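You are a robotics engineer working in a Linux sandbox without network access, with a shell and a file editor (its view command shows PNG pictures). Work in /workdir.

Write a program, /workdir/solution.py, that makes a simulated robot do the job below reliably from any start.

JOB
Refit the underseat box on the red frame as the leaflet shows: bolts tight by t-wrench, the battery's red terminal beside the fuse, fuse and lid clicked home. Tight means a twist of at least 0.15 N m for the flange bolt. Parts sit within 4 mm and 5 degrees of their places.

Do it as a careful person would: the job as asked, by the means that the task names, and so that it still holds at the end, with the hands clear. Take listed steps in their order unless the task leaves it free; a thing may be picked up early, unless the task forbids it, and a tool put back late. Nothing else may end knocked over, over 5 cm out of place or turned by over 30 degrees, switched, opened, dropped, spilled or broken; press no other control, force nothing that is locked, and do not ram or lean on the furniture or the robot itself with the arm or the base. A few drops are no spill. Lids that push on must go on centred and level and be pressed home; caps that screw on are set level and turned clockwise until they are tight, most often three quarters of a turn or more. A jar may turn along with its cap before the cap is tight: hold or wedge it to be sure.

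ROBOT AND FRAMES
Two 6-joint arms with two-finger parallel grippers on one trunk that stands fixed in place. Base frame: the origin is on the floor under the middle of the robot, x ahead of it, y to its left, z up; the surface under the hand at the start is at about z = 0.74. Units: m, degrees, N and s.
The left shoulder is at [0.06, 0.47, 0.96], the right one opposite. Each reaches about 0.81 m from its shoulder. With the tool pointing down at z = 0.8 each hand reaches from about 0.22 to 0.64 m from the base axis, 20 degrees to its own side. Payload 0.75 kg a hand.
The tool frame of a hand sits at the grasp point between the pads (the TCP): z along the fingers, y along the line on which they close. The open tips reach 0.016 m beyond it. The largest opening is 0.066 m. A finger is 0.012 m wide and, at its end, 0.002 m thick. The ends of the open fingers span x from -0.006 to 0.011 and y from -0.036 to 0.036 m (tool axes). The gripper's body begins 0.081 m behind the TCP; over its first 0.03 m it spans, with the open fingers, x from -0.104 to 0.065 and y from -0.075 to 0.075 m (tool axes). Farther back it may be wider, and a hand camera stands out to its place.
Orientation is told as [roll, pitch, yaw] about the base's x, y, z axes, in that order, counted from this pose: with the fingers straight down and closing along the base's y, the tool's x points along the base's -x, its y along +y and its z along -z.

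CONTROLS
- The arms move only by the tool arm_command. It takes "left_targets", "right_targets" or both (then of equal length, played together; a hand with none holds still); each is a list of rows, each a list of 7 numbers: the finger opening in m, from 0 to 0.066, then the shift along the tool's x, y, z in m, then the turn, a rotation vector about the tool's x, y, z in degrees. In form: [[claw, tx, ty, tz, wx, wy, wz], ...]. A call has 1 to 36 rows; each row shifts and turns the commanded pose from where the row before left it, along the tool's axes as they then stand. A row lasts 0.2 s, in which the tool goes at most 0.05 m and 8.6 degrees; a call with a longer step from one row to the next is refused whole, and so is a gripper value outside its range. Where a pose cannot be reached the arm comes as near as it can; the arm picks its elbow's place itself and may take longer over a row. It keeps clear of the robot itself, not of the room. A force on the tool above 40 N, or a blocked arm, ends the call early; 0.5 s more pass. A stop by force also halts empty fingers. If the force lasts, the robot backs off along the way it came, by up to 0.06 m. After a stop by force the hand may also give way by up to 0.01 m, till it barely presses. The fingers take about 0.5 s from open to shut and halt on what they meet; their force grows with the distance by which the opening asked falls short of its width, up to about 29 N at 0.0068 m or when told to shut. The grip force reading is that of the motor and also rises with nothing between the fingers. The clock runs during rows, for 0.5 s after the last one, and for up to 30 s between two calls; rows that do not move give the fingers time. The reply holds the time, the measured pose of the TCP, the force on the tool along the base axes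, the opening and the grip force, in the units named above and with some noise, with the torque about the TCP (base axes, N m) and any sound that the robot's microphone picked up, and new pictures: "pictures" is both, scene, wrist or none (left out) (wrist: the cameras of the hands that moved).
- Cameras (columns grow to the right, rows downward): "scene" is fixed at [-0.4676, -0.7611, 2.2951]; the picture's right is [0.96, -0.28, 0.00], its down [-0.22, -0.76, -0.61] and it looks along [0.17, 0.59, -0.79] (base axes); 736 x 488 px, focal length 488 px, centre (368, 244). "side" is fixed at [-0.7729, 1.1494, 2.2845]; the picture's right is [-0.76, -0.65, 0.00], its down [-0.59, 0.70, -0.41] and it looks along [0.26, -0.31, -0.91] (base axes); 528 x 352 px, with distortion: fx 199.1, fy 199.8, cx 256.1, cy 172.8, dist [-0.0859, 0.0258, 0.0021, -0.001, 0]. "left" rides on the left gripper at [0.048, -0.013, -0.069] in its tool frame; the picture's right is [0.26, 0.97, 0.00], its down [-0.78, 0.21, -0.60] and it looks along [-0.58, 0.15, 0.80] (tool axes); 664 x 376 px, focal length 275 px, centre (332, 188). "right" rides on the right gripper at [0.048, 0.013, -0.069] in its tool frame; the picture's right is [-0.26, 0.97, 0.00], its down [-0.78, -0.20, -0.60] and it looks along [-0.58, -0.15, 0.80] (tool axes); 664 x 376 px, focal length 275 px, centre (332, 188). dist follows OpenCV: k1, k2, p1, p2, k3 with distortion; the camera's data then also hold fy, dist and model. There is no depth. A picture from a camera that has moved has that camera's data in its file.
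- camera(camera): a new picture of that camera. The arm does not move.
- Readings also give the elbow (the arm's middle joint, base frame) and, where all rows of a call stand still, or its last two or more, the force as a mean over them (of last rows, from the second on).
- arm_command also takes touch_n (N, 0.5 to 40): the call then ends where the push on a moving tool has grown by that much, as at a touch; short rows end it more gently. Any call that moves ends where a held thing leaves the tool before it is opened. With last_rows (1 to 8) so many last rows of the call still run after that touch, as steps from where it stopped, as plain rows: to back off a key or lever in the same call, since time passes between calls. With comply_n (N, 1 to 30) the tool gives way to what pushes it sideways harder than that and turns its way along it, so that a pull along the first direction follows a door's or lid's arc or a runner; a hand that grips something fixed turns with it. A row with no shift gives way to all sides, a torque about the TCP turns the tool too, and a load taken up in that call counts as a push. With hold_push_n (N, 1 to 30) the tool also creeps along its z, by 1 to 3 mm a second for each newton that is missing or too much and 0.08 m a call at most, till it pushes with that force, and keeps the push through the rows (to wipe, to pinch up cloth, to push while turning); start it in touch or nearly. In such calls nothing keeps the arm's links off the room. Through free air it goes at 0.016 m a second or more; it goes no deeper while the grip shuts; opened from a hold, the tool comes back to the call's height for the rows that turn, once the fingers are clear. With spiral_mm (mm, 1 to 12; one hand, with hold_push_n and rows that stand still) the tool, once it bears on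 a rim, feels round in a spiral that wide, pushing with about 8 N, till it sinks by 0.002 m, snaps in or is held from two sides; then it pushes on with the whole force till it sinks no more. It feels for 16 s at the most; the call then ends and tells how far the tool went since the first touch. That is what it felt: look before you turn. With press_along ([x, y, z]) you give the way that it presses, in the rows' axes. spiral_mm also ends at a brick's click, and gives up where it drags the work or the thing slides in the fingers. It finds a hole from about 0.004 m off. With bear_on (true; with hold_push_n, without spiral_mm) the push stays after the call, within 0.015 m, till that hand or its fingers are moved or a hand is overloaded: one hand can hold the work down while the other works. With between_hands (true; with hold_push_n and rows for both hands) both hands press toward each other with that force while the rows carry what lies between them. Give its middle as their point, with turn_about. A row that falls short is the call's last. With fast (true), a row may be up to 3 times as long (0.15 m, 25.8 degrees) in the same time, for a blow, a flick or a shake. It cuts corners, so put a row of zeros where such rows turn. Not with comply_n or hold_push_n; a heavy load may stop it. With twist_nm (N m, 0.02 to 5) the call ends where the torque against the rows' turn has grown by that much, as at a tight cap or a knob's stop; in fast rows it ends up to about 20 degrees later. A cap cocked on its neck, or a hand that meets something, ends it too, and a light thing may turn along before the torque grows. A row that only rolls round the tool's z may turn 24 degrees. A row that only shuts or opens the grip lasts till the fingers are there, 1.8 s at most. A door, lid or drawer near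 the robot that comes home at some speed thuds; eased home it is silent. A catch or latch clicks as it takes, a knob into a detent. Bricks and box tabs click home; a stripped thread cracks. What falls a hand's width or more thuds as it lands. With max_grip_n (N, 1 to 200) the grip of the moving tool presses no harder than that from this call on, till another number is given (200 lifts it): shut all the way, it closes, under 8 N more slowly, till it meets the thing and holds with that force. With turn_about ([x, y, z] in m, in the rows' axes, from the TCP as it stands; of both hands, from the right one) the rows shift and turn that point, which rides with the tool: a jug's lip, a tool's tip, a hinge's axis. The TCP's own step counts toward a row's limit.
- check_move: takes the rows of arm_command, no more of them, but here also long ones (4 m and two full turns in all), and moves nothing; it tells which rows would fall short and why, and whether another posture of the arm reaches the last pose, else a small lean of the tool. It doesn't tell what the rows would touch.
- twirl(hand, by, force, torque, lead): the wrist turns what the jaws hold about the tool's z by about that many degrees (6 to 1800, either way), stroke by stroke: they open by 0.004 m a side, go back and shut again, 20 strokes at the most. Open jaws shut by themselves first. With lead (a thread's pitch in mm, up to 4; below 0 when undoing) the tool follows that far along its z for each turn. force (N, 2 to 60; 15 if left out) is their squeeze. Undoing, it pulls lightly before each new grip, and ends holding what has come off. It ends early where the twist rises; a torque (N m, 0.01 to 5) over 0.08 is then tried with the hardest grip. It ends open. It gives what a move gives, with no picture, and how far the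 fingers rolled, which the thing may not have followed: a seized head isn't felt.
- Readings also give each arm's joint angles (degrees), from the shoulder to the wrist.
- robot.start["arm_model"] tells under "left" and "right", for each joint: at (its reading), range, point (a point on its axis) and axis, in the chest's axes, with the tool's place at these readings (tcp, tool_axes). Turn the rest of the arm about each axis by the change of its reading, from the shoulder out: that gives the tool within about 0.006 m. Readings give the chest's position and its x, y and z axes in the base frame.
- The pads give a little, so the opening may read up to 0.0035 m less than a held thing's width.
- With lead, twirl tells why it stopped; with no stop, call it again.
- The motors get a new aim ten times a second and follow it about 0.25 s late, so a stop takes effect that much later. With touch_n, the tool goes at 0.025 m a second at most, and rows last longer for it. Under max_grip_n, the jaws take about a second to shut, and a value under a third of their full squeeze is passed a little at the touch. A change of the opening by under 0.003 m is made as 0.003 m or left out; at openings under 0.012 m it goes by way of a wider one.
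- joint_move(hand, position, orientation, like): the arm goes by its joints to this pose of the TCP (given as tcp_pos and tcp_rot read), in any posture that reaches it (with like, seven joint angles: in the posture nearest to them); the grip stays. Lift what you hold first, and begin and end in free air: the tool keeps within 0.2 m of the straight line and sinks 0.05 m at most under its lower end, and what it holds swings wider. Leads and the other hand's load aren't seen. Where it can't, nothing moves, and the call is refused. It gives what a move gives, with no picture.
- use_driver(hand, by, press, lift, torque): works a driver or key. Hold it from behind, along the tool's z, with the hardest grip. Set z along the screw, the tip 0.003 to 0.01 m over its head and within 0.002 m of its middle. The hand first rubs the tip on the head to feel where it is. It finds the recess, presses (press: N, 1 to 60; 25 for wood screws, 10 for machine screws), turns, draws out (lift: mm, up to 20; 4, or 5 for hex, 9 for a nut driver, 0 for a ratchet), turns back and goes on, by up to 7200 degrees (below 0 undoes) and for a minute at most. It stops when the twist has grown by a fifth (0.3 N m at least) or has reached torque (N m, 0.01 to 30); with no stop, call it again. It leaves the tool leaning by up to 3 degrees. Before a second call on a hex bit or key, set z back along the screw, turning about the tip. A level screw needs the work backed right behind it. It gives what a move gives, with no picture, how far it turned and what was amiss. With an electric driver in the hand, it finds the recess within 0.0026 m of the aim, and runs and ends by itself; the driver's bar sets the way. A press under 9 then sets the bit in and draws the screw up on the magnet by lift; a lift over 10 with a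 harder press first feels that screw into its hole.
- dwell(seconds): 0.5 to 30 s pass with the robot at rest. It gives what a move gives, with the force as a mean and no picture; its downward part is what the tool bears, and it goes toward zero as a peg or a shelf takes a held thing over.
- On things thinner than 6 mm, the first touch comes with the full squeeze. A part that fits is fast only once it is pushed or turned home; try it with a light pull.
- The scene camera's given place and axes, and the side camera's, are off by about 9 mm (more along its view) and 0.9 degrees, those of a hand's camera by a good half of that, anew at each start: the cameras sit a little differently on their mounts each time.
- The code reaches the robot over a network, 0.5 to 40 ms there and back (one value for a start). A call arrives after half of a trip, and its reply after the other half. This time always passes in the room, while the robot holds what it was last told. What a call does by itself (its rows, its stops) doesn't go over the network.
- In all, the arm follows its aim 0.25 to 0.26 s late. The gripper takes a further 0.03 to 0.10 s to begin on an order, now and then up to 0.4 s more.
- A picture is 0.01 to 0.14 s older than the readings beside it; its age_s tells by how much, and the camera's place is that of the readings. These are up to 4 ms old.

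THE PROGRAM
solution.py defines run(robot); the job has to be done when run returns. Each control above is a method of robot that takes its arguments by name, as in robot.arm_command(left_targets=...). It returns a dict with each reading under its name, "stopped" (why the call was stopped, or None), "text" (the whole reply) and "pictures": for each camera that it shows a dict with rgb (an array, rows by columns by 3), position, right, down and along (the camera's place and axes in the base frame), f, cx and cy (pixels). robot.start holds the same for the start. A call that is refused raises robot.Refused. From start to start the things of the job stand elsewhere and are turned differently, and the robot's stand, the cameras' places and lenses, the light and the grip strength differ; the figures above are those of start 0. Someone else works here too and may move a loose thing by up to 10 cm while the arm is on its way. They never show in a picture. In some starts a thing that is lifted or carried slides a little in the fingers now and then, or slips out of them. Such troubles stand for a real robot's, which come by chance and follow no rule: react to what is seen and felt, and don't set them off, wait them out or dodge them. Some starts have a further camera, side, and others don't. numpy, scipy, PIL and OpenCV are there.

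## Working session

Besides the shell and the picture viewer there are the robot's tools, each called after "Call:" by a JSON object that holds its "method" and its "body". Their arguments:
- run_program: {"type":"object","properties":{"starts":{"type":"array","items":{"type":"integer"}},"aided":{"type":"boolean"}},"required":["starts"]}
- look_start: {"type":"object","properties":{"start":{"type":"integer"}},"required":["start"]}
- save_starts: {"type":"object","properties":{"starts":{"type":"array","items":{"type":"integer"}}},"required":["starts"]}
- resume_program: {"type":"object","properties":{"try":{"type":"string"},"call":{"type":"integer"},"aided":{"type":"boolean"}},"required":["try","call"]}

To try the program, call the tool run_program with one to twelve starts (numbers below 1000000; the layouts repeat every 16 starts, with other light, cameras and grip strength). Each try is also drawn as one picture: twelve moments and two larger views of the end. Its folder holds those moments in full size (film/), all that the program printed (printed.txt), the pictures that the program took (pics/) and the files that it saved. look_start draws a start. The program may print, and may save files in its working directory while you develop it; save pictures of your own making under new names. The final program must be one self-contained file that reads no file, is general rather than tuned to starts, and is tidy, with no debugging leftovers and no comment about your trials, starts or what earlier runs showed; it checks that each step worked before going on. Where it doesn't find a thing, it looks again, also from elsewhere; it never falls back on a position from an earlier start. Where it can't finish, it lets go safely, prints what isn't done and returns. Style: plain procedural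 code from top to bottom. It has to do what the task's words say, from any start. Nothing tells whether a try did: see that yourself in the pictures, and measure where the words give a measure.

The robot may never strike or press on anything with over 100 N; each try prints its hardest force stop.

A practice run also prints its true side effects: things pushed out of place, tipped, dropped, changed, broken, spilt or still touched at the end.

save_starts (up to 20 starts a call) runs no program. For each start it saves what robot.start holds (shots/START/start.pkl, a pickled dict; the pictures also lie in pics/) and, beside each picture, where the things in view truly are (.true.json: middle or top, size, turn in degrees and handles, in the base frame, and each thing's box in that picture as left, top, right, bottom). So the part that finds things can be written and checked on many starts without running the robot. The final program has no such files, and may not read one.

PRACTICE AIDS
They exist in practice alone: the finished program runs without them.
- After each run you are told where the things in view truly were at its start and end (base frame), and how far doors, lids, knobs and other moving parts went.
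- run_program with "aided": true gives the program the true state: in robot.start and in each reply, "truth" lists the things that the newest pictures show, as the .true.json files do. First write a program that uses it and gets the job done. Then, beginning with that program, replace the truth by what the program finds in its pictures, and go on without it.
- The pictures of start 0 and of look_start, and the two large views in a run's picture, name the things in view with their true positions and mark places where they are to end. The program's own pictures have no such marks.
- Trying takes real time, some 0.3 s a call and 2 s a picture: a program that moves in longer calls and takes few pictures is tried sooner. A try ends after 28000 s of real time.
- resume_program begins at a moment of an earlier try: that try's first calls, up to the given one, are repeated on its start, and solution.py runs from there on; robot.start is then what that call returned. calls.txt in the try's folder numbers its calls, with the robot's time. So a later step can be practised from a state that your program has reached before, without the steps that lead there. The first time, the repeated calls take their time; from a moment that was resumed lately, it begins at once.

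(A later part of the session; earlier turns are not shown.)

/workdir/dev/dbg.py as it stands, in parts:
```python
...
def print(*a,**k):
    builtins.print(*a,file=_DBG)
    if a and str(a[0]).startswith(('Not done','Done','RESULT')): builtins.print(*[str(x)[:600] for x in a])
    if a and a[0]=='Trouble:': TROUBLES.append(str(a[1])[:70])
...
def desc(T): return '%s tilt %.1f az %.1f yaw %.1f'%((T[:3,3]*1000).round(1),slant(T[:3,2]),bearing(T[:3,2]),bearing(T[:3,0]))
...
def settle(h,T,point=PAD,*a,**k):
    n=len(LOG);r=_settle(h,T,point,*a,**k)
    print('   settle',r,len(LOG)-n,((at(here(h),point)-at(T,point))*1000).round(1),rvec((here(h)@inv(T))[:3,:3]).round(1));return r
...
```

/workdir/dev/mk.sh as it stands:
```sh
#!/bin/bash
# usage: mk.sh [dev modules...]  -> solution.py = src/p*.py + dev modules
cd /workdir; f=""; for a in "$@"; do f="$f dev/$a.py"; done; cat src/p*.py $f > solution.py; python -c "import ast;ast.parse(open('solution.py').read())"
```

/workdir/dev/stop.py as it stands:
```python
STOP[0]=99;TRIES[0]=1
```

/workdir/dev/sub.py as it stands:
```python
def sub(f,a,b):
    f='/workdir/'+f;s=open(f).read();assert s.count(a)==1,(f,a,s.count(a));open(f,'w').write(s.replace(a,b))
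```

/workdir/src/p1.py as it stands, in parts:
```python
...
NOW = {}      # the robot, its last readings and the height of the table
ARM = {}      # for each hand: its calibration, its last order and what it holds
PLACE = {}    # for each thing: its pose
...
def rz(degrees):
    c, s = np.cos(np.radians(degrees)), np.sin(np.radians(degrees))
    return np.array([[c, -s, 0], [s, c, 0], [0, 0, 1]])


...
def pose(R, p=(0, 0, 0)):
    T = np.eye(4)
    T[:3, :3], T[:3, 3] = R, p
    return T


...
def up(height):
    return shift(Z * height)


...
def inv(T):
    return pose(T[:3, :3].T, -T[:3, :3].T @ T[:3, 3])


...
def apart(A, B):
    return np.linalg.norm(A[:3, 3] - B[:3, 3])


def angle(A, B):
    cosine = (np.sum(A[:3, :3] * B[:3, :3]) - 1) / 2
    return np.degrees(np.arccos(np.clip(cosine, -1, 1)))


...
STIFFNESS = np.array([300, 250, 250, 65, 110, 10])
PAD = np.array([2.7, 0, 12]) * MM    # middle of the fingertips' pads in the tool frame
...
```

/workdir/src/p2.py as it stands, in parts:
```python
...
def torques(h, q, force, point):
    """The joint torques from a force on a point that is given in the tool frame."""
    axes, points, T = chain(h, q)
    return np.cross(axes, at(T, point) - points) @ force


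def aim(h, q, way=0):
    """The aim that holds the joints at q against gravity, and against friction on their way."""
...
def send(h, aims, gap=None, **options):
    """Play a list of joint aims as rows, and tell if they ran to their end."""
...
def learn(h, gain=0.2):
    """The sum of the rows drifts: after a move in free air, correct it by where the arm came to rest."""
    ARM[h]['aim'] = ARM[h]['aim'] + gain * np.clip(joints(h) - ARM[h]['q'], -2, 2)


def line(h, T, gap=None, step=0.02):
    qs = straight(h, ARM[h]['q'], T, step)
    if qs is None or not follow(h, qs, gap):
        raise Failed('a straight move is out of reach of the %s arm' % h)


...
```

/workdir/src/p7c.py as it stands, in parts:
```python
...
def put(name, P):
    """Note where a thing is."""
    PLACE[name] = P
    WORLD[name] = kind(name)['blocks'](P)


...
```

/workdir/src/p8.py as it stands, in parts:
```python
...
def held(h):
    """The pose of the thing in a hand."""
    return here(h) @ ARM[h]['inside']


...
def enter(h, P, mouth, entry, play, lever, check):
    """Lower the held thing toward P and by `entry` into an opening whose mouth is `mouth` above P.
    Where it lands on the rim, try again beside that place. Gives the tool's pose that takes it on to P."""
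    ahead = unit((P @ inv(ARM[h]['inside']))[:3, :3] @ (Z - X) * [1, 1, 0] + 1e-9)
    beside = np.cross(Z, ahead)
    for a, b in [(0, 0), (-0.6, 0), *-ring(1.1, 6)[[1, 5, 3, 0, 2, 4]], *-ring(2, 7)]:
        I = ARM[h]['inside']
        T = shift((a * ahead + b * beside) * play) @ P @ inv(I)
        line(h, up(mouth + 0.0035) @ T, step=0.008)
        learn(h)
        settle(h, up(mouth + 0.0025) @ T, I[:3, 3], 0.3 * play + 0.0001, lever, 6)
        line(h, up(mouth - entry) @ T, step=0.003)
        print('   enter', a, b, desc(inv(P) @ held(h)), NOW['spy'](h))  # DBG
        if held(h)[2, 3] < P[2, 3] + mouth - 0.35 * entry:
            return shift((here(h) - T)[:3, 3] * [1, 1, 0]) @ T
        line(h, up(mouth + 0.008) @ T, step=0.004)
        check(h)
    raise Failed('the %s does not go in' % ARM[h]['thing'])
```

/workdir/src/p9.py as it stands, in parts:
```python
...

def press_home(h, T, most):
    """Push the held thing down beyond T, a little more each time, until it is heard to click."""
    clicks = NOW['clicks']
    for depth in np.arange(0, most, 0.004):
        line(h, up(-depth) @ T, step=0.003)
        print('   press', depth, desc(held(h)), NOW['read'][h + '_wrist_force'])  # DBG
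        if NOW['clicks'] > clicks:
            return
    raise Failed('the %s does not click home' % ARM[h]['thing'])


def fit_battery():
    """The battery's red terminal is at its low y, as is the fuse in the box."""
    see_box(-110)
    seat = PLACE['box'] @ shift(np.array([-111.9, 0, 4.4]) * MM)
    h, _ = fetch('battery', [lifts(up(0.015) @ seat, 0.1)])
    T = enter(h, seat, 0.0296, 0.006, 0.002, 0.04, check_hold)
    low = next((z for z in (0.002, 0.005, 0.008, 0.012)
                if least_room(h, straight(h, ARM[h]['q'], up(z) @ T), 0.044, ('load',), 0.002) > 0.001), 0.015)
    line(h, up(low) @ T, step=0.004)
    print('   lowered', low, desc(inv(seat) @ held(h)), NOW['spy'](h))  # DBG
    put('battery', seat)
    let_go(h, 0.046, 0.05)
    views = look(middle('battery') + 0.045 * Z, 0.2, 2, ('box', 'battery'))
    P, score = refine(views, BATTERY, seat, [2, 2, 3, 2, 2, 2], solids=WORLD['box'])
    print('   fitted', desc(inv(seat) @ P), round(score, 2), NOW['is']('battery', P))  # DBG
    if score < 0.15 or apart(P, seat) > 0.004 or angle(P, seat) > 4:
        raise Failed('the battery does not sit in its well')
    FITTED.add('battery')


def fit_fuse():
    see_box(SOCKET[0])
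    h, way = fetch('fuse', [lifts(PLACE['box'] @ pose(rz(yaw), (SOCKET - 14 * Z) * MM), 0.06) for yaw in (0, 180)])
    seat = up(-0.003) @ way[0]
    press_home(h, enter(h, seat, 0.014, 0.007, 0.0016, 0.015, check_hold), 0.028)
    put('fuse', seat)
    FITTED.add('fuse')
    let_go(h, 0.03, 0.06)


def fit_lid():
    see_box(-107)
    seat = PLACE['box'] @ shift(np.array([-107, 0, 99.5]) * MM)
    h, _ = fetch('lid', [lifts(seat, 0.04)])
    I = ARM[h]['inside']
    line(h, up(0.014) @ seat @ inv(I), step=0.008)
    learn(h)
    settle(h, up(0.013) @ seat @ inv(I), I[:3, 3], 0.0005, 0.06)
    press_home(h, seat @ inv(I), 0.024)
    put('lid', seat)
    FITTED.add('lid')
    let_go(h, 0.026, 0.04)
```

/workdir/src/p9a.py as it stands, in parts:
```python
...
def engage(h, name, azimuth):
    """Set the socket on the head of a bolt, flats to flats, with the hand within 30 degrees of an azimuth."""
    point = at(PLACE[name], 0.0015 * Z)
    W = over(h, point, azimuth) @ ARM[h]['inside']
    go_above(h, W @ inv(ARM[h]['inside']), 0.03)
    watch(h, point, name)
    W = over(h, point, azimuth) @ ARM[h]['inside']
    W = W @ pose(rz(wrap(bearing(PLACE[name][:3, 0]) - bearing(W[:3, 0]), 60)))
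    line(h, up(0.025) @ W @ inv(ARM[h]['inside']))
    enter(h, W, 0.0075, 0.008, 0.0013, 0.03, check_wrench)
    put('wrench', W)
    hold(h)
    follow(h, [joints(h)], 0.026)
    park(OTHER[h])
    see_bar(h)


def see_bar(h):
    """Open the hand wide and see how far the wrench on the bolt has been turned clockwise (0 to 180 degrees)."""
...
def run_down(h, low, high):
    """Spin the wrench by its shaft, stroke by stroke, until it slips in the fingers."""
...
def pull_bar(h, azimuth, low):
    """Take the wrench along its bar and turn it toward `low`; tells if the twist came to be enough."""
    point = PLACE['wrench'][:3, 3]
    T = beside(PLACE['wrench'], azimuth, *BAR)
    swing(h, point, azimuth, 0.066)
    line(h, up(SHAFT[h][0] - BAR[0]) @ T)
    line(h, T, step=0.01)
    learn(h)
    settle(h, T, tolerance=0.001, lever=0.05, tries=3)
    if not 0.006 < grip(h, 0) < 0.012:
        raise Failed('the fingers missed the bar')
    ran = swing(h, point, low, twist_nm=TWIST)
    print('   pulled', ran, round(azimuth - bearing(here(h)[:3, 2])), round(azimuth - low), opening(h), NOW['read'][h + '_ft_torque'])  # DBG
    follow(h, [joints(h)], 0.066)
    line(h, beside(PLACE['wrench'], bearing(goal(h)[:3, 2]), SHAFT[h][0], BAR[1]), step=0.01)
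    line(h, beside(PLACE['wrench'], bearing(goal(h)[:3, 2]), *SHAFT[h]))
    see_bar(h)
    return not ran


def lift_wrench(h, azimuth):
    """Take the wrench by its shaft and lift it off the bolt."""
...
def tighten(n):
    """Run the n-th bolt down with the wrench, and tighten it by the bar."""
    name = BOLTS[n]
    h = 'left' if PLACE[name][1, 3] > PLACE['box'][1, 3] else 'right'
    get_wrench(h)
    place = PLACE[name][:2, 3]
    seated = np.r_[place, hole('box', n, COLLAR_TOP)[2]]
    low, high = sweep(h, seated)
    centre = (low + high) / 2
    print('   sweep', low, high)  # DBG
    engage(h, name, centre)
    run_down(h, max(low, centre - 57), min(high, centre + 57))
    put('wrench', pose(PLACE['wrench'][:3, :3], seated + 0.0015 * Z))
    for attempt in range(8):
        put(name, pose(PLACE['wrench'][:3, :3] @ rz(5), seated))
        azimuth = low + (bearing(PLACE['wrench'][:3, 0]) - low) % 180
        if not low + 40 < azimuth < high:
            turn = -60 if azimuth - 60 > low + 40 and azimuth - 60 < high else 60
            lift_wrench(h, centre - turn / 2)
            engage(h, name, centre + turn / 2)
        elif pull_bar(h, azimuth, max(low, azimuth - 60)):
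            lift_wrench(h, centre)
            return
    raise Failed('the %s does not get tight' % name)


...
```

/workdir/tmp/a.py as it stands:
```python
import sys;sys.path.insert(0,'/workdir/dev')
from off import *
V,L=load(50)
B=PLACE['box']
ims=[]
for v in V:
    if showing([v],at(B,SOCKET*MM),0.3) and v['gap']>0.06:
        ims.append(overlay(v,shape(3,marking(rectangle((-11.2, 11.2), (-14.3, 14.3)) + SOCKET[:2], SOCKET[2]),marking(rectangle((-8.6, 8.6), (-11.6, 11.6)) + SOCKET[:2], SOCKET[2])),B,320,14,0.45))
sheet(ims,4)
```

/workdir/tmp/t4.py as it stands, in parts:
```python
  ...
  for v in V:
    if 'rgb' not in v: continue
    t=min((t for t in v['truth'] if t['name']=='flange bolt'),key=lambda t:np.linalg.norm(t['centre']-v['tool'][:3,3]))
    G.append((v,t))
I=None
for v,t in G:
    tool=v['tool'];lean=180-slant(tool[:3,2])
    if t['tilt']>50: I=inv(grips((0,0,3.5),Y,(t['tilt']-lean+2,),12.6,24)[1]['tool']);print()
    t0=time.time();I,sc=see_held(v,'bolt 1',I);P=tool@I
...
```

View /workdir/tmp/a.png

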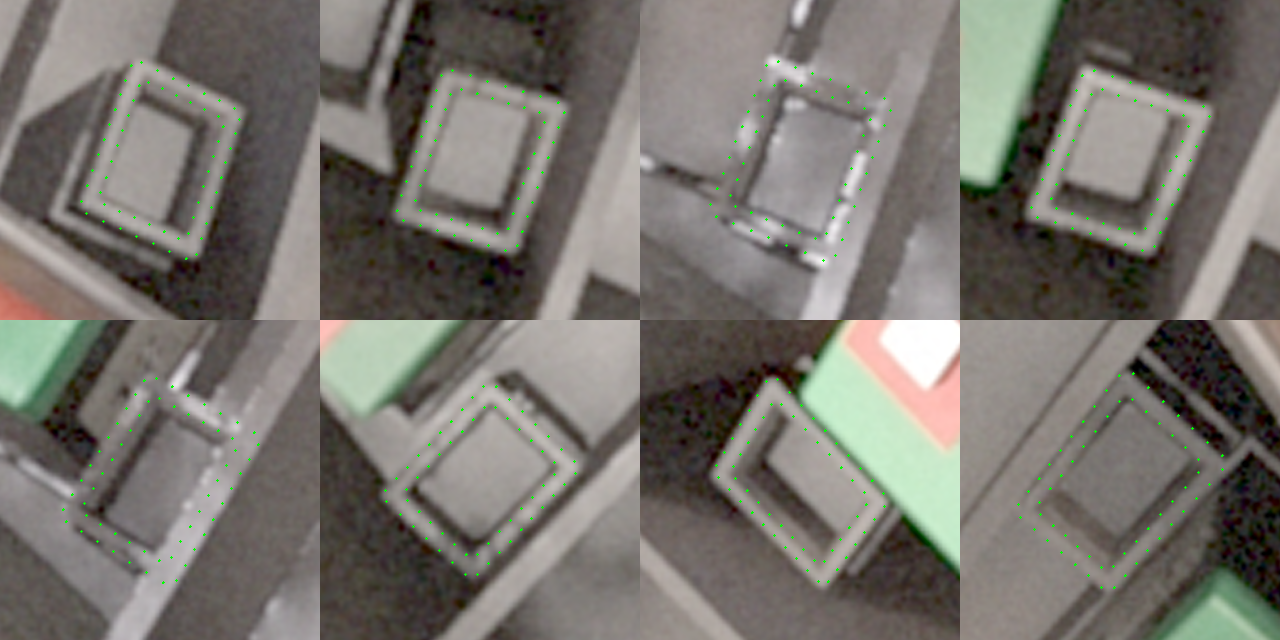

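```bash
cd /workdir; cat > tmp/ed.py <<'EOF'
exec(open('/workdir/dev/sub.py').read())
sub('src/p9.py','''def press_home(h, T, most):
    """Push the held thing down beyond T, a little more each time, until it is heard to click."""
    clicks = NOW['clicks']
    for depth in np.arange(0, most, 0.004):
        line(h, up(-depth) @ T, step=0.003)
        print('   press', depth, desc(held(h)), NOW['read'][h + '_wrist_force'])  # DBG
        if NOW['clicks'] > clicks:
            return
''','''def press_home(h, T):
    """Lower the held thing to T and push it straight down, harder each time, until it is heard to click."""
    clicks = NOW['clicks']
    line(h, T, step=0.003)
    q = ARM[h]['q']
    down = torques(h, q, -Z, PAD)
    for force in range(4, 29, 4):
        send(h, [aim(h, q, np.clip(down / 0.05, -1, 1)) + np.degrees(force * down / STIFFNESS)] * 3)
        print('   press', force, desc(held(h)), NOW['read'][h + '_wrist_force'], NOW['read'][h + '_ft_torque'])  # DBG
        if NOW['clicks'] > clicks:
            return
''')
sub('src/p9.py',"press_home(h, enter(h, seat, 0.014, 0.007, 0.0016, 0.015, check_hold), 0.028)","press_home(h, enter(h, seat, 0.011, 0.008, 0.0008, 0.015, check_hold))")
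sub('src/p9.py',"press_home(h, seat @ inv(I), 0.024)","press_home(h, seat @ inv(I))")
sub('src/p9.py',"if score < 0.15 or apart(P, seat) > 0.004 or angle(P, seat) > 4:","if score < 0.15 or apart(P @ up(0.07), seat @ up(0.07)) > 0.004 or angle(P, seat) > 4:")
sub('src/p8.py','''        line(h, up(mouth + 0.0035) @ T, step=0.008)
        learn(h)
        settle(h, up(mouth + 0.0025) @ T,''','''        line(h, up(mouth + 0.0045) @ T, step=0.008)
        learn(h)
        settle(h, up(mouth + 0.0035) @ T,''')
EOF
python tmp/ed.py; dev/mk.sh dbg stop
```

```text
(no output)
```

Call:
{"method": "resume_program", "body": {"try": "048_start0", "call": 1181, "aided": true}}

```text
start 0: the program ran to its end; ended at 2740 s after 194 calls; force stops 0; side effects: none; picture: runs/051_start0/film.png
truly, at the start (base frame, m): underseat box middle [0.55, -0.319, 0.795], turned -29.0 degrees; slim battery middle [0.544, 0.352, 0.787], turned -114.0 degrees; flange bolt middle [0.442, 0.474, 0.747], turned -140.0 degrees; flange bolt middle [0.388, 0.484, 0.755], turned -108.0 degrees; flange bolt middle [0.429, 0.415, 0.747], turned 37.0 degrees; fuse block middle [0.307, 0.223, 0.748], turned -166.0 degrees; battery lid middle [0.597, 0.506, 0.749], turned 169.0 degrees; short t-wrench middle [0.395, 0.54, 0.83], turned 0.0 degrees; leaflet middle [0.794, 0.387, 0.873], turned -88.0 degrees
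truly, at the end (base frame, m): underseat box middle [0.495, 0.051, 0.809], turned -90.0 degrees; slim battery middle [0.495, 0.162, 0.805], turned -90.0 degrees; flange bolt middle [0.445, 0.232, 0.863], turned -132.0 degrees; flange bolt middle [0.41, -0.132, 0.863], turned 95.0 degrees; battery lid middle [0.495, 0.158, 0.864], turned -90.0 degrees; lid middle [0.243, -0.661, 1.121], turned 177.0 degrees; spray can middle [0.243, -0.661, 1.037], turned 177.0 degrees; coolant bottle middle [0.382, -0.657, 1.059], turned 176.0 degrees; short t-wrench middle [0.394, 0.539, 0.83], turned -76.0 degrees; motor oil bottle middle [0.094, -0.655, 1.059], turned -180.0 degrees; motor oil bottle middle [-0.044, -0.655, 1.059], turned 177.0 degrees
Done.
RESULT t 2740.1 cpu 31 calls 194 pics 50 troubles []
```

```bash
cd /workdir; sed -n '/step 12/,$p' runs/051*/debug.txt | cut -c1-220
```

```text
== step 12 the battery call 1218 t 2423.8 cpu 3 pics 13 07:20:28
   box [495.2  50.5 752.9] tilt 0.1 az -3.2 yaw -90.1 0.48 | none
   see battery [544.5 351.5 740.2] tilt 0.1 az 168.4 yaw -113.8 0.48 | TRUE off [ 0.4 -0.5 -3.5] yaw -114 tilt 0
   see lid [597.1 505.5 740.5] tilt 0.1 az -87.9 yaw 169.1 0.41 | TRUE off [ 0.2 -0.5  0.5] yaw 169 tilt 0
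   pre battery left [541.8 352.6 822.1] tilt 179.9 az -11.6 yaw -23.8 [0.3 0.2 0.2] 0.4 | TRUE off [ 0.9 -0.4 -3.3] yaw -114 tilt 0
   settle True 4 [ 0.1 -0.3  0.7] [ 0.1  0.2 -0.1]
   settle True 0 [ 0.6 -0.3  0.6] [-0.1 -0.2 -0.1]
   hold battery [-0.7 -0.4 -0.3] tilt 0.7 az 19.6 yaw -0.1 0.37 0.0388 tilt 1 | TRUE off [ 0.8  0.2 -3.7] yaw -114 tilt 0
   hold battery [-1.1  0.7  1.7] tilt 0.6 az -62.5 yaw -0.4 0.45 0.0388 tilt 1 | TRUE off [ 1.6  0.5 -1.9] yaw -91 tilt 1
   settle True 2 [-0.3 -0.5  0. ] [ 0.  -0.1 -0. ]
   enter 0 0 [-1.   0.5 21.2] tilt 0.0 az 23.4 yaw 0.2 | TRUE off [ 1.1  1.3 -2.2] yaw -90 tilt 1
   lowered 0.002 [-1.   0.7  2.8] tilt 0.1 az -115.5 yaw 0.2 | TRUE off [ 1.2  1.3 -1.6] yaw -90 tilt 1
   fitted [-2.9  1.   1.1] tilt 2.5 az -10.9 yaw 0.2 0.45 | TRUE off [ 1.1  1.4 -3.3] yaw -90 tilt 0
== step 13 the fuse call 1265 t 2522.3 cpu 8 pics 27 07:21:07
   box [494.7  50.8 753.3] tilt 0.2 az -30.2 yaw -90.0 0.49 | none
   see fuse [291.6 219.  746.2] tilt 81.4 az 14.0 yaw 7.0 0.74 | TRUE off [0.9 0.1 0.8] yaw -166 tilt 87
   pre fuse left [315.5 225.2 762.1] tilt 171.4 az 7.0 yaw -166.0 [0.  0.3 0. ] 0.42 | TRUE off [1.  0.1 0.8] yaw -166 tilt 87
   settle True 0 [-0.1  0.3  0.1] [0.  0.1 0.3]
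   settle True 0 [0.1 0.1 0.5] [0.1 0.  0.1]
   put down fuse [280.5 187.5 747. ] tilt 87.0 az 80.0 yaw 80.0
   see fuse [281.  185.1 746.7] tilt 87.2 az 80.1 yaw 83.9 0.69 | TRUE off [-0.1 -0.2 -0.5] yaw -100 tilt 87
   pre fuse left [287.4 221.8 754.7] tilt 135.8 az -100.1 yaw -99.8 [-0.2  0.1 -0.1] 0.44 | TRUE off [-0.1 -0.1 -0.5] yaw -100 tilt 87
   settle True 3 [-0.  -0.2  0.2] [ 0.2 -0.1 -0.1]
   settle True 2 [-0.1  0.3  0.1] [ 0.3 -0.4 -0.7]
   put down fuse [283.7 189.4 740. ] tilt 0.0 az 0.0 yaw -120.0
   see fuse [282.2 189.9 740. ] tilt 1.6 az 48.6 yaw 58.9 0.64 | TRUE off [0.5 0.2 0. ] yaw 60 tilt 0
   pre fuse left [284.3 193.  779.9] tilt 178.4 az -131.4 yaw -121.1 [-0.1  0.2 -0. ] 0.32 | TRUE off [0.3 0.4 0. ] yaw 60 tilt 0
   settle True 2 [ 0.3 -0.5  0.3] [-0.1 -0.3 -0. ]
   settle True 1 [-0.5 -0.8  0.1] [-0.2 -0.  -0.2]
   hold fuse [ 2.2  0.8 -0.6] tilt 4.0 az -157.0 yaw 1.1 0.32 0.021 tilt 3 | TRUE off [ 1.   1.  -0.5] yaw 59 tilt 1
   hold fuse [-0.3 -0.   0.1] tilt 0.4 az 46.3 yaw -0.9 0.34 0.021 tilt 0 | TRUE off [ 1.  -0.5 -0.2] yaw -92 tilt 3
   settle False 6 [ 0.5 -0.6 -0.2] [-0.2 -0.3 -0.1]
   enter 0 0 [ 0.5 -0.3  4.5] tilt 0.3 az 146.1 yaw 0.2 | TRUE off [-0.1  0.1 -1.3] yaw -91 tilt 2
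   press 4 [443.5 120.8 816.1] tilt 0.2 az -25.7 yaw -90.1 [3.6, -3.8, 14.0] [0.3, 0.21, 0.0]
   [1332 arm_command] heard: snap
   press 8 [443.7 120.8 815.4] tilt 0.2 az -25.9 yaw -90.1 [3.9, -3.8, 18.6] [0.15, 0.25, 0.04]
== step 14 the lid call 1335 t 2663.6 cpu 26 pics 42 07:22:12
   box [495.2  50.5 753.6] tilt 0.3 az -12.5 yaw -89.9 0.47 | none
   see lid [597.2 505.6 740.7] tilt 0.1 az -99.0 yaw 169.3 0.41 | TRUE off [ 0.3 -0.4  0.7] yaw 169 tilt 0
   pre lid left [577.1 512.2 763.7] tilt 179.9 az 81.0 yaw -100.7 [-0.3 -0.4 -0.2] 0.38 | TRUE off [ 0.  -0.8  0.5] yaw 169 tilt 0
   settle False 4 [-0.5  0.8 -0.9] [ 0.1 -0.   0.3]
   settle True 0 [0.2 0.4 0.4] [-0.  -0.  -0.3]
   hold lid [ 0.1  0.5 -1. ] tilt 0.6 az 11.7 yaw 0.8 0.4 0.0112 tilt 1 | TRUE off [ 0.7 -0.9 -1. ] yaw 170 tilt 0
   hold lid [0.1 0.7 0. ] tilt 1.0 az -85.0 yaw -0.6 0.41 0.0112 tilt 1 | TRUE off [ 1.2 -1.  -1.4] yaw -90 tilt 1
   settle True 7 [-0.2  0.2  0.1] [ 0.2  0.1 -0. ]
   press 4 [495.5 157.4 854.4] tilt 0.3 az -4.3 yaw -90.0 [2.0, -1.9, 8.4] [0.29, 0.02, 0.01]
   [1370 arm_command] heard: snap
   press 8 [496.2 157.4 853.3] tilt 0.2 az -6.0 yaw -90.0 [-2.0, 1.1, 12.6] [0.02, 0.0, 0.01]
== step -1 end call 1372 t 2731.2 cpu 31 pics 50 07:22:40
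Done.
RESULT t 2740.1 cpu 31 calls 194 pics 50 troubles []
```

View /workdir/runs/051_start0/film.png

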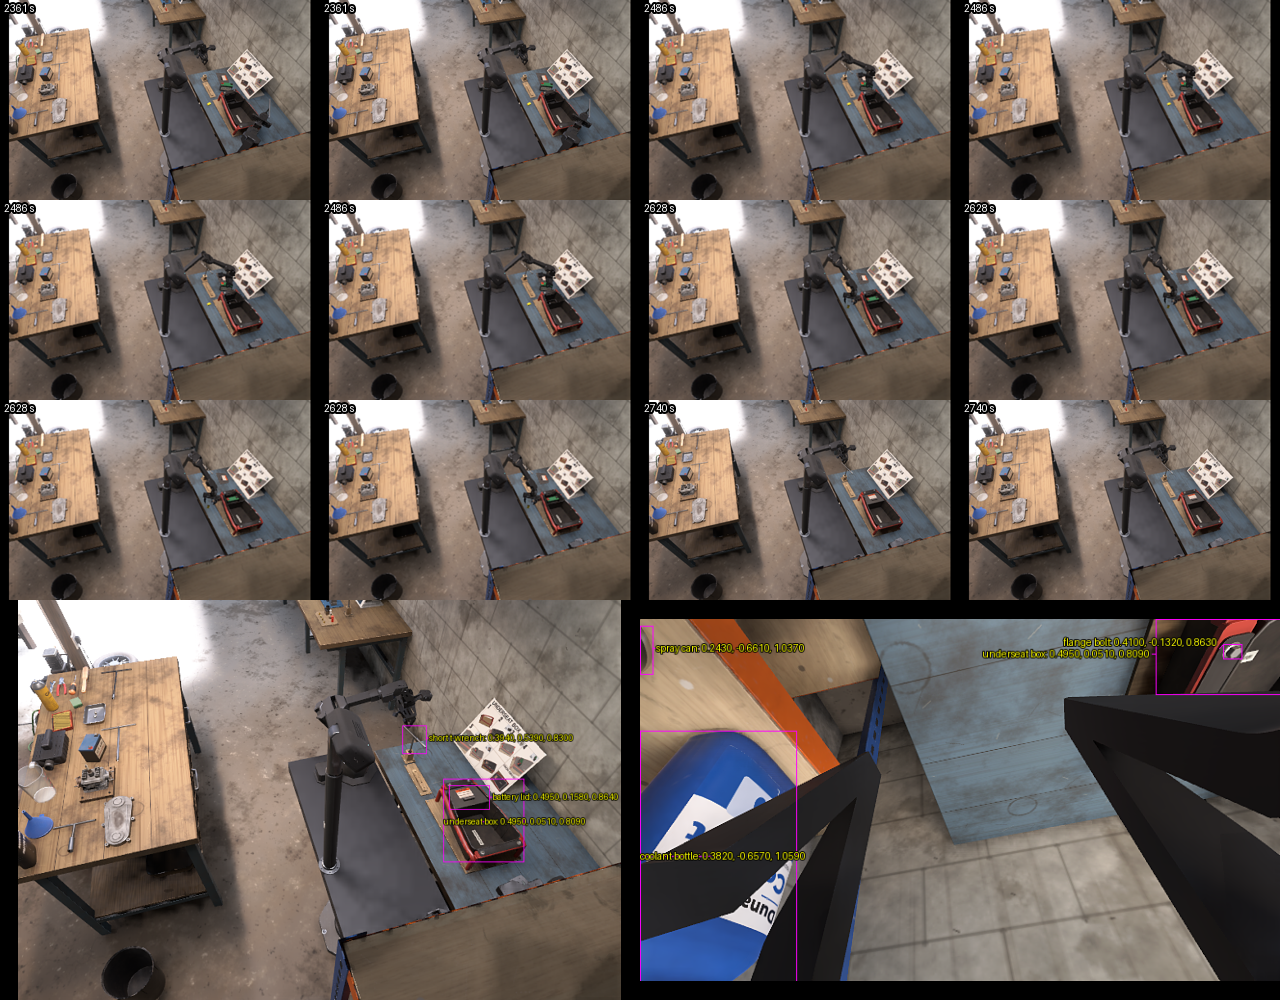

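```bash
cd /workdir; git init -q . 2>/dev/null; printf 'runs\nshots\ntmp\npics\nstart0\n' > .gitignore; git add -A >/dev/null 2>&1; git -c user.name=a -c user.email=a@b commit -qm "pipeline works on start 0" ; git log --oneline | head -3; du -sh runs; df -h /workdir | tail -1; cat dev/lay.py | head -30
```

```text
2.9G	runs
/dev/vda        252G  5.3G   76G   7% /
"layouts from the truth, for offline planning"
exec(open('/workdir/dev/off.py').read())
sys.path.insert(0,'/workdir/dev');from truth import truth,W
def layout(s):
    begin(Dummy(s));wx,wy=W[s];D=shift([wx-.395,wy-.54,0]);F=D@pose(rz(-90),[0.495,0.048,0.74])
    for h in HANDS: ARM[h]['q']=parked(h)
    WORLD['frame']=frame_blocks(F)
    WORLD['rack']=[block(D,(357,417),(286+2,496+2),(740,748)),block(D,(373,401),(305,447),(740,761.5))]
    WORLD['stand']=[block(D,(366,426),(503,571),(740,750)),block(D,(378,414),(519,555),(740,797))]
    WORLD['wrench']=[block(D,(391,401),(532,542),(790,913)),block(D,(306,486),(532,542),(903,913))]
    WORLD['room']=[block(D@pose(rz(2)@ry(-54),[0.695,0.384,0.74]),(0,330),(-212,212),(-200,3)),block(D,(-600,510),(-1000,-620),(0,2000)),block(np.eye(4),(-150,60),(-100,100),(0,1500))]
    P={};n=0
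    for t in truth(s):
        c=np.array(t['centre']);k={'underseat box':'box','slim battery':'battery','battery lid':'lid','fuse block':'fuse','flange bolt':'bolt'}.get(t['name'])
        if k in('box','battery','lid'): P[k]=pose(rz(t['yaw']),[c[0],c[1],0.74])
        elif k=='fuse': R=rz(t['yaw']+180)@ry(t['tilt']);P[k]=pose(R,c-R[:,2]*0.017)
        elif k=='bolt':
            n+=1;R=rz(t['yaw']+180)@ry(t['tilt']);P['bolt %d'%n]=resting(BOLT,R,[c[0],c[1],0.748 if c[2]>0.753 else 0.74]*np.ones(3))
    for k,T in P.items(): WORLD[k]=kind(k)['blocks'](T)
    NOW['spots']=np.array([(x,y,0.74) for x in np.arange(wx-0.14+0.033,0.75,0.015) for y in np.arange(-0.55,wy+0.05,0.02)])
    return F,Pbash: git: command not found
bash: git: command not found
```

```bash
cd /workdir; mkdir -p tmp/bak; cp -r src tmp/bak/src_0725; cat > tmp/ed.py <<'EOF'
exec(open('/workdir/dev/sub.py').read())
sub('src/p9a.py','''    """Take the wrench along its bar and turn it toward `low`; tells if the twist came to be enough."""''','''    """Take the wrench along its bar and turn it toward `low`. Tells if the twist came to be enough, and how
    far the wrench has turned."""''')
sub('src/p9a.py','''    see_bar(h)
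    return not ran
''','''    return not ran, see_bar(h)
''')
sub('src/p9a.py','''    run_down(h, max(low, centre - 57), min(high, centre + 57))
    put('wrench', pose(PLACE['wrench'][:3, :3], seated + 0.0015 * Z))
    for attempt in range(8):
        put(name, pose(PLACE['wrench'][:3, :3] @ rz(5), seated))
''','''    stops, turned = 0, 0
    for attempt in range(10):
        if not attempt or turned > 70:
            run_down(h, max(low, centre - 57), min(high, centre + 57))
            turned = 0
        put('wrench', pose(PLACE['wrench'][:3, :3], seated + 0.0015 * Z))
        put(name, pose(PLACE['wrench'][:3, :3] @ rz(5), seated))
''')
sub('src/p9a.py','''        elif pull_bar(h, azimuth, max(low, azimuth - 60)):
            lift_wrench(h, centre)
            return
''','''            continue
        stopped, more = pull_bar(h, azimuth, max(low, azimuth - 55))
        stops, turned = stops + stopped, turned + more
        print('   tight?', stops, round(turned))  # DBG
        if stopped and (turned > 20 or stops > 1):
            return lift_wrench(h, centre)
''')
EOF
python tmp/ed.py; echo 'STOP[0]=99;TRIES[0]=3' > dev/stop.py; dev/mk.sh dbg stop
```

```text
(no output)
```

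Call:
{"method": "run_program", "body": {"starts": [1,2,3,4,5,6,7,8], "aided": true}}

```text
start 1: the program ran to its end; ended at 2612 s after 1413 calls; force stops 10, the hardest at 40 N; side effects: slim battery is still touched; picture: runs/052_start1/film.png
truly, at the start (base frame, m): underseat box middle [0.561, -0.474, 0.795], turned -5.0 degrees; slim battery middle [0.625, 0.154, 0.787], turned 74.0 degrees; flange bolt middle [0.354, 0.322, 0.747], turned 143.0 degrees; flange bolt middle [0.394, 0.195, 0.749], turned -175.0 degrees; flange bolt middle [0.341, 0.216, 0.747], turned 139.0 degrees; flange bolt middle [0.375, 0.156, 0.747], turned 147.0 degrees; fuse block middle [0.472, 0.202, 0.753], turned 7.0 degrees; battery lid middle [0.589, 0.307, 0.749], turned -94.0 degrees; short t-wrench middle [0.445, 0.39, 0.83], turned 0.0 degrees
truly, at the end (base frame, m): underseat box middle [0.545, -0.1, 0.809], turned -90.0 degrees; slim battery middle [0.5, 0.169, 0.882], turned 45.0 degrees; flange bolt middle [0.46, -0.282, 0.863], turned 99.0 degrees; fuse block middle [0.477, 0.205, 0.752], turned 9.0 degrees; battery lid middle [0.589, 0.307, 0.749], turned -94.0 degrees; short t-wrench middle [0.444, 0.39, 0.83], turned -66.0 degrees; leaflet middle [0.816, 0.107, 0.873], turned -95.0 degrees; lid middle [0.293, -0.811, 1.121], turned 177.0 degrees; spray can middle [0.293, -0.811, 1.037], turned 177.0 degrees; motor oil bottle middle [0.144, -0.805, 1.059], turned -180.0 degrees; lid middle [0.144, -0.805, 1.163], turned -180.0 degrees; coolant bottle middle [0.432, -0.807, 1.059], turned 176.0 degrees; lid middle [0.432, -0.807, 1.163], turned 176.0 degrees
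Not done: the battery, the fuse, the lid
RESULT t 2611.6 cpu 192 calls 1413 pics 368 troubles ['the wrench does not go in', 'the left arm was stopped in row 2 (left hand): the force on the tool p', 'the left arm was stopped in row 4 (left hand): the force on the tool p', 'the left arm was stopped in row 5 (left hand): the force on the tool p', 'the left arm was stopped in row 5 (left hand): the force on the tool p', 'the left arm was stopped in row 7 (left hand): the force on the tool p', 'the left arm was stopped in row 5 (left hand): the force on the tool p', 'the left arm was stopped in row 3 (left hand): the force on the tool p', 'the left arm was stopped in row 3 (left hand): the

start 2: the program ran to its end; ended at 2595 s after 1347 calls; force stops 10, the hardest at 40 N; side effects: slim battery is still touched; picture: runs/052_start2/film.png
truly, at the start (base frame, m): underseat box middle [0.626, -0.512, 0.795], turned 30.0 degrees; slim battery middle [0.647, 0.164, 0.787], turned -49.0 degrees; flange bolt middle [0.389, 0.214, 0.746], turned -146.0 degrees; flange bolt middle [0.359, 0.253, 0.747], turned 128.0 degrees; flange bolt middle [0.475, 0.179, 0.747], turned -126.0 degrees; flange bolt middle [0.387, 0.081, 0.747], turned -46.0 degrees; fuse block middle [0.352, 0.134, 0.748], turned -7.0 degrees; battery lid middle [0.574, 0.292, 0.749], turned -92.0 degrees; short t-wrench middle [0.445, 0.39, 0.83], turned 0.0 degrees
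truly, at the end (base frame, m): underseat box middle [0.545, -0.099, 0.809], turned -90.0 degrees; slim battery middle [0.563, 0.221, 0.813], turned -13.0 degrees; flange bolt middle [0.595, 0.082, 0.863], turned -93.0 degrees; flange bolt middle [0.63, -0.282, 0.863], turned 97.0 degrees; fuse block middle [0.352, 0.134, 0.748], turned -7.0 degrees; battery lid middle [0.565, 0.307, 0.749], turned -91.0 degrees; short t-wrench middle [0.444, 0.39, 0.83], turned 45.0 degrees; leaflet middle [0.821, 0.039, 0.873], turned -90.0 degrees; lid middle [0.293, -0.811, 1.121], turned 177.0 degrees; spray can middle [0.293, -0.811, 1.037], turned 177.0 degrees; motor oil bottle middle [0.144, -0.805, 1.059], turned -180.0 degrees; lid middle [0.144, -0.805, 1.163], turned -180.0 degrees; coolant bottle middle [0.432, -0.807, 1.059], turned 176.0 degrees; lid middle [0.432, -0.807, 1.163], turned 176.0 degrees
Not done: the battery, the fuse, the lid
RESULT t 2595.4 cpu 180 calls 1347 pics 340 troubles ['there is no free way for the left arm', 'the left arm was stopped in row 3 (left hand): the force on the tool p', 'the left arm was stopped in row 3 (left hand): the force on the tool p', 'the left arm was stopped in row 4 (left hand): the force on the tool p', 'the left arm was stopped in row 4 (left hand): the force on the tool p', 'the left arm was stopped in row 7 (left hand): the force on the tool p', 'the left arm was stopped in row 3 (left hand): the force on the tool p', 'the left arm was stopped in row 5 (left hand): the force on the tool p', 'the left arm was stopped in row 7 (left

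start 3: the program ran to its end; ended at 2926 s after 1574 calls; force stops 2, the hardest at 40 N; side effects: none; picture: runs/052_start3/film.png
truly, at the start (base frame, m): underseat box middle [0.541, -0.334, 0.795], turned 166.0 degrees; slim battery middle [0.627, 0.317, 0.787], turned -84.0 degrees; flange bolt middle [0.454, 0.346, 0.747], turned -49.0 degrees; fuse block middle [0.497, 0.318, 0.748], turned 175.0 degrees; battery lid middle [0.575, 0.446, 0.749], turned -97.0 degrees; short t-wrench middle [0.395, 0.54, 0.83], turned 0.0 degrees
truly, at the end (base frame, m): underseat box middle [0.495, 0.05, 0.809], turned -90.0 degrees; slim battery middle [0.495, 0.162, 0.805], turned -90.0 degrees; flange bolt middle [0.445, 0.232, 0.863], turned -6.0 degrees; flange bolt middle [0.41, -0.132, 0.863], turned 64.0 degrees; battery lid middle [0.495, 0.157, 0.864], turned -90.0 degrees; lid middle [0.243, -0.661, 1.121], turned 177.0 degrees; spray can middle [0.243, -0.661, 1.037], turned 177.0 degrees; coolant bottle middle [0.382, -0.657, 1.059], turned 176.0 degrees; short t-wrench middle [0.394, 0.539, 0.83], turned -100.0 degrees; motor oil bottle middle [0.094, -0.655, 1.059], turned -180.0 degrees; motor oil bottle middle [-0.044, -0.655, 1.059], turned 177.0 degrees
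Done.
RESULT t 2925.7 cpu 194 calls 1574 pics 404 troubles ['the wrench does not go in', 'the left arm was stopped in row 5 (left hand): the force on the tool p', 'the left arm was stopped in row 3 (left hand): the force on the tool p']

start 4: the program ran to its end; ended at 330 s after 151 calls; force stops 1, the hardest at 40 N; side effects: seat tub is still touched; picture: runs/052_start4/film.png
truly, at the start (base frame, m): underseat box middle [0.699, -0.452, 0.795], turned -178.0 degrees; slim battery middle [0.663, 0.227, 0.787], turned -80.0 degrees; flange bolt middle [0.409, 0.264, 0.755], turned 166.0 degrees; flange bolt middle [0.483, 0.251, 0.747], turned -37.0 degrees; flange bolt middle [0.384, 0.184, 0.747], turned 22.0 degrees; fuse block middle [0.352, -0.098, 0.748], turned -123.0 degrees; battery lid middle [0.633, 0.342, 0.749], turned -94.0 degrees; short t-wrench middle [0.445, 0.44, 0.83], turned 0.0 degrees
truly, at the end (base frame, m): underseat box middle [0.691, -0.448, 0.805], turned -176.0 degrees; slim battery middle [0.663, 0.227, 0.787], turned -80.0 degrees; flange bolt middle [0.476, 0.361, 0.747], turned -93.0 degrees; flange bolt middle [0.409, 0.264, 0.755], turned 166.0 degrees; flange bolt middle [0.483, 0.251, 0.747], turned -37.0 degrees; battery lid middle [0.633, 0.342, 0.749], turned -94.0 degrees; short t-wrench middle [0.445, 0.44, 0.83], turned 0.0 degrees
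Not done: the box on the frame, lining up the box, starting bolt 1, starting bolt 2, starting bolt 3, starting bolt 4, tightening bolt 1, tightening bolt 2, tightening bolt 3, tightening bolt 4, the wrench back in its stand, the battery, the fuse, the lid
RESULT t 329.9 cpu 102 calls 151 pics 60 troubles ['the right arm was stopped in row 3 (right hand): the force on the tool', 'there is no free way for the right arm', 'there is no free way for the right arm', 'there is no free way for the right arm', 'there is no free way for the right arm', 'there is no free way for the right arm', 'there is no free way for the right arm', 'there is no free way for the right arm', 'there is no free way for the right arm', 'there is no free way for the right arm']

start 5: the program ran to its end; ended at 323 s after 145 calls; force stops 0; side effects: seat tub is still touched; picture: runs/052_start5/film.png
truly, at the start (base frame, m): underseat box middle [0.514, -0.381, 0.795], turned -94.0 degrees; slim battery middle [0.719, 0.259, 0.787], turned -122.0 degrees; flange bolt middle [0.482, 0.405, 0.755], turned 114.0 degrees; flange bolt middle [0.531, 0.334, 0.747], turned -146.0 degrees; flange bolt middle [0.401, 0.307, 0.747], turned 124.0 degrees; flange bolt middle [0.452, 0.215, 0.747], turned -144.0 degrees; fuse block middle [0.381, 0.125, 0.748], turned 139.0 degrees; battery lid middle [0.651, 0.385, 0.749], turned -93.0 degrees; short t-wrench middle [0.495, 0.49, 0.83], turned 0.0 degrees
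truly, at the end (base frame, m): underseat box middle [0.64, -0.345, 0.946], turned -105.0 degrees; slim battery middle [0.719, 0.259, 0.787], turned -122.0 degrees; flange bolt middle [0.401, 0.307, 0.747], turned 124.0 degrees; flange bolt middle [0.452, 0.215, 0.747], turned -144.0 degrees; fuse block middle [0.381, 0.125, 0.748], turned 139.0 degrees; battery lid middle [0.651, 0.385, 0.749], turned -93.0 degrees; short t-wrench middle [0.495, 0.49, 0.83], turned 0.0 degrees; coolant bottle middle [0.483, -0.706, 1.059], turned 176.0 degrees; lid middle [0.483, -0.706, 1.163], turned 176.0 degrees
Not done: the box on the frame, lining up the box, starting bolt 1, starting bolt 2, starting bolt 3, starting bolt 4, tightening bolt 1, tightening bolt 2, tightening bolt 3, tightening bolt 4, the wrench back in its stand, the battery, the fuse, the lid
RESULT t 322.6 cpu 108 calls 145 pics 58 troubles ['the right arm was stopped in row 16 (right hand): the arm was blocked;', 'there is no free way for the right arm', 'there is no free way for the right arm', 'there is no free way for the right arm', 'there is no free way for the right arm', 'there is no free way for the right arm', 'there is no free way for the right arm', 'there is no free way for the right arm', 'there is no free way for the right arm', 'there is no free way for the right arm']

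start 6: the program ran to its end; ended at 1421 s after 725 calls; force stops 0; side effects: none; picture: runs/052_start6/film.png
truly, at the start (base frame, m): underseat box middle [0.494, -0.441, 0.795], turned 26.0 degrees; slim battery middle [0.635, 0.254, 0.787], turned -92.0 degrees; flange bolt middle [0.433, 0.433, 0.755], turned -62.0 degrees; flange bolt middle [0.388, 0.273, 0.749], turned 158.0 degrees; flange bolt middle [0.482, 0.327, 0.747], turned 84.0 degrees; flange bolt middle [0.487, 0.235, 0.747], turned -132.0 degrees; fuse block middle [0.501, 0.393, 0.748], turned -92.0 degrees; battery lid middle [0.625, 0.407, 0.749], turned 93.0 degrees; short t-wrench middle [0.445, 0.49, 0.83], turned 0.0 degrees
truly, at the end (base frame, m): underseat box middle [0.545, 0.0, 0.809], turned -90.0 degrees; slim battery middle [0.635, 0.254, 0.787], turned -92.0 degrees; flange bolt middle [0.46, -0.182, 0.869], turned 157.0 degrees; fuse block middle [0.501, 0.393, 0.748], turned -92.0 degrees; battery lid middle [0.625, 0.407, 0.749], turned 93.0 degrees; lid middle [0.293, -0.711, 1.121], turned 177.0 degrees; spray can middle [0.293, -0.711, 1.037], turned 177.0 degrees; motor oil bottle middle [0.144, -0.705, 1.059], turned -180.0 degrees; lid middle [0.144, -0.705, 1.163], turned -180.0 degrees; coolant bottle middle [0.432, -0.707, 1.059], turned 176.0 degrees; lid middle [0.432, -0.707, 1.163], turned 176.0 degrees; motor oil bottle middle [0.006, -0.705, 1.059], turned 177.0 degrees; lid middle [0.006, -0.705, 1.163], turned 177.0 degrees; short t-wrench middle [0.443, 0.214, 0.785], turned 31.0 degrees
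Not done: tightening bolt 1, tightening bolt 2, tightening bolt 3, tightening bolt 4, the wrench back in its stand, the battery, the fuse, the lid
RESULT t 1420.8 cpu 153 calls 725 pics 211 troubles ['the fingers missed the wrench', 'the fingers missed the wrench', 'the fingers missed the wrench']

start 7: the program ran to its end; ended at 496 s after 222 calls; force stops 3, the hardest at 40 N; side effects: none; picture: runs/052_start7/film.png
truly, at the start (base frame, m): underseat box middle [0.606, -0.415, 0.795], turned -7.0 degrees; slim battery middle [0.605, 0.231, 0.787], turned -91.0 degrees; flange bolt middle [0.369, 0.386, 0.755], turned 167.0 degrees; flange bolt middle [0.322, 0.339, 0.747], turned 51.0 degrees; flange bolt middle [0.431, 0.241, 0.747], turned 139.0 degrees; flange bolt middle [0.523, 0.297, 0.747], turned 129.0 degrees; fuse block middle [0.424, 0.314, 0.753], turned 0.0 degrees; battery lid middle [0.617, 0.357, 0.749], turned -1.0 degrees; short t-wrench middle [0.395, 0.44, 0.83], turned 0.0 degrees
truly, at the end (base frame, m): underseat box middle [0.574, -0.402, 0.795], turned 0.0 degrees; slim battery middle [0.605, 0.231, 0.787], turned -91.0 degrees; flange bolt middle [0.369, 0.386, 0.755], turned 167.0 degrees; flange bolt middle [0.322, 0.339, 0.747], turned 51.0 degrees; flange bolt middle [0.431, 0.241, 0.747], turned 139.0 degrees; flange bolt middle [0.523, 0.297, 0.747], turned 129.0 degrees; fuse block middle [0.424, 0.314, 0.753], turned 0.0 degrees; battery lid middle [0.617, 0.357, 0.749], turned -1.0 degrees; short t-wrench middle [0.395, 0.44, 0.83], turned 0.0 degrees; lid middle [0.243, -0.761, 1.121], turned 177.0 degrees; spray can middle [0.243, -0.761, 1.037], turned 177.0 degrees; coolant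 bottle middle [0.382, -0.757, 1.059], turned 176.0 degrees; lid middle [0.382, -0.757, 1.163], turned 176.0 degrees; motor oil bottle middle [0.094, -0.755, 1.059], turned -180.0 degrees; lid middle [0.094, -0.755, 1.163], turned -180.0 degrees; motor oil bottle middle [-0.044, -0.755, 1.059], turned 177.0 degrees
Not done: the box on the frame, lining up the box, starting bolt 1, starting bolt 2, starting bolt 3, starting bolt 4, tightening bolt 1, tightening bolt 2, tightening bolt 3, tightening bolt 4, the wrench back in its stand, the battery, the fuse, the lid
RESULT t 496.3 cpu 136 calls 222 pics 84 troubles ['the right arm was stopped in row 4 (right hand): the force on the tool', 'the right arm was stopped in row 4 (right hand): the force on the tool', 'the right arm was stopped in row 5 (right hand): the force on the tool']

start 8: the program ran to its end; ended at 342 s after 151 calls; force stops 1, the hardest at 40 N; side effects: seat tub is still touched; picture: runs/052_start8/film.png
truly, at the start (base frame, m): underseat box middle [0.5, -0.385, 0.795], turned -77.0 degrees; slim battery middle [0.521, 0.267, 0.787], turned -153.0 degrees; flange bolt middle [0.414, 0.345, 0.747], turned 56.0 degrees; fuse block middle [0.419, 0.27, 0.748], turned 106.0 degrees; battery lid middle [0.546, 0.447, 0.749], turned 146.0 degrees; short t-wrench middle [0.345, 0.49, 0.83], turned 0.0 degrees
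truly, at the end (base frame, m): underseat box middle [0.438, -0.008, 0.908], turned -92.0 degrees; slim battery middle [0.521, 0.267, 0.787], turned -153.0 degrees; flange bolt middle [0.321, 0.404, 0.755], turned -114.0 degrees; flange bolt middle [0.414, 0.345, 0.747], turned 56.0 degrees; flange bolt middle [0.274, 0.285, 0.747], turned 26.0 degrees; fuse block middle [0.419, 0.27, 0.748], turned 106.0 degrees; battery lid middle [0.546, 0.447, 0.749], turned 146.0 degrees; short t-wrench middle [0.345, 0.49, 0.83], turned 0.0 degrees
Not done: the box on the frame, lining up the box, starting bolt 1, starting bolt 2, starting bolt 3, starting bolt 4, tightening bolt 1, tightening bolt 2, tightening bolt 3, tightening bolt 4, the wrench back in its stand, the battery, the fuse, the lid
RESULT t 341.9 cpu 124 calls 151 pics 61 troubles ['the right arm was stopped in row 5 (right hand): the force on the tool', 'there is no free way for the right arm', 'there is no free way for the right arm', 'there is no free way for the right arm', 'there is no free way for the right arm', 'there is no free way for the right arm', 'there is no free way for the right arm', 'there is no free way for the right arm', 'there is no free way for the right arm', 'there is no free way for the right arm']
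```

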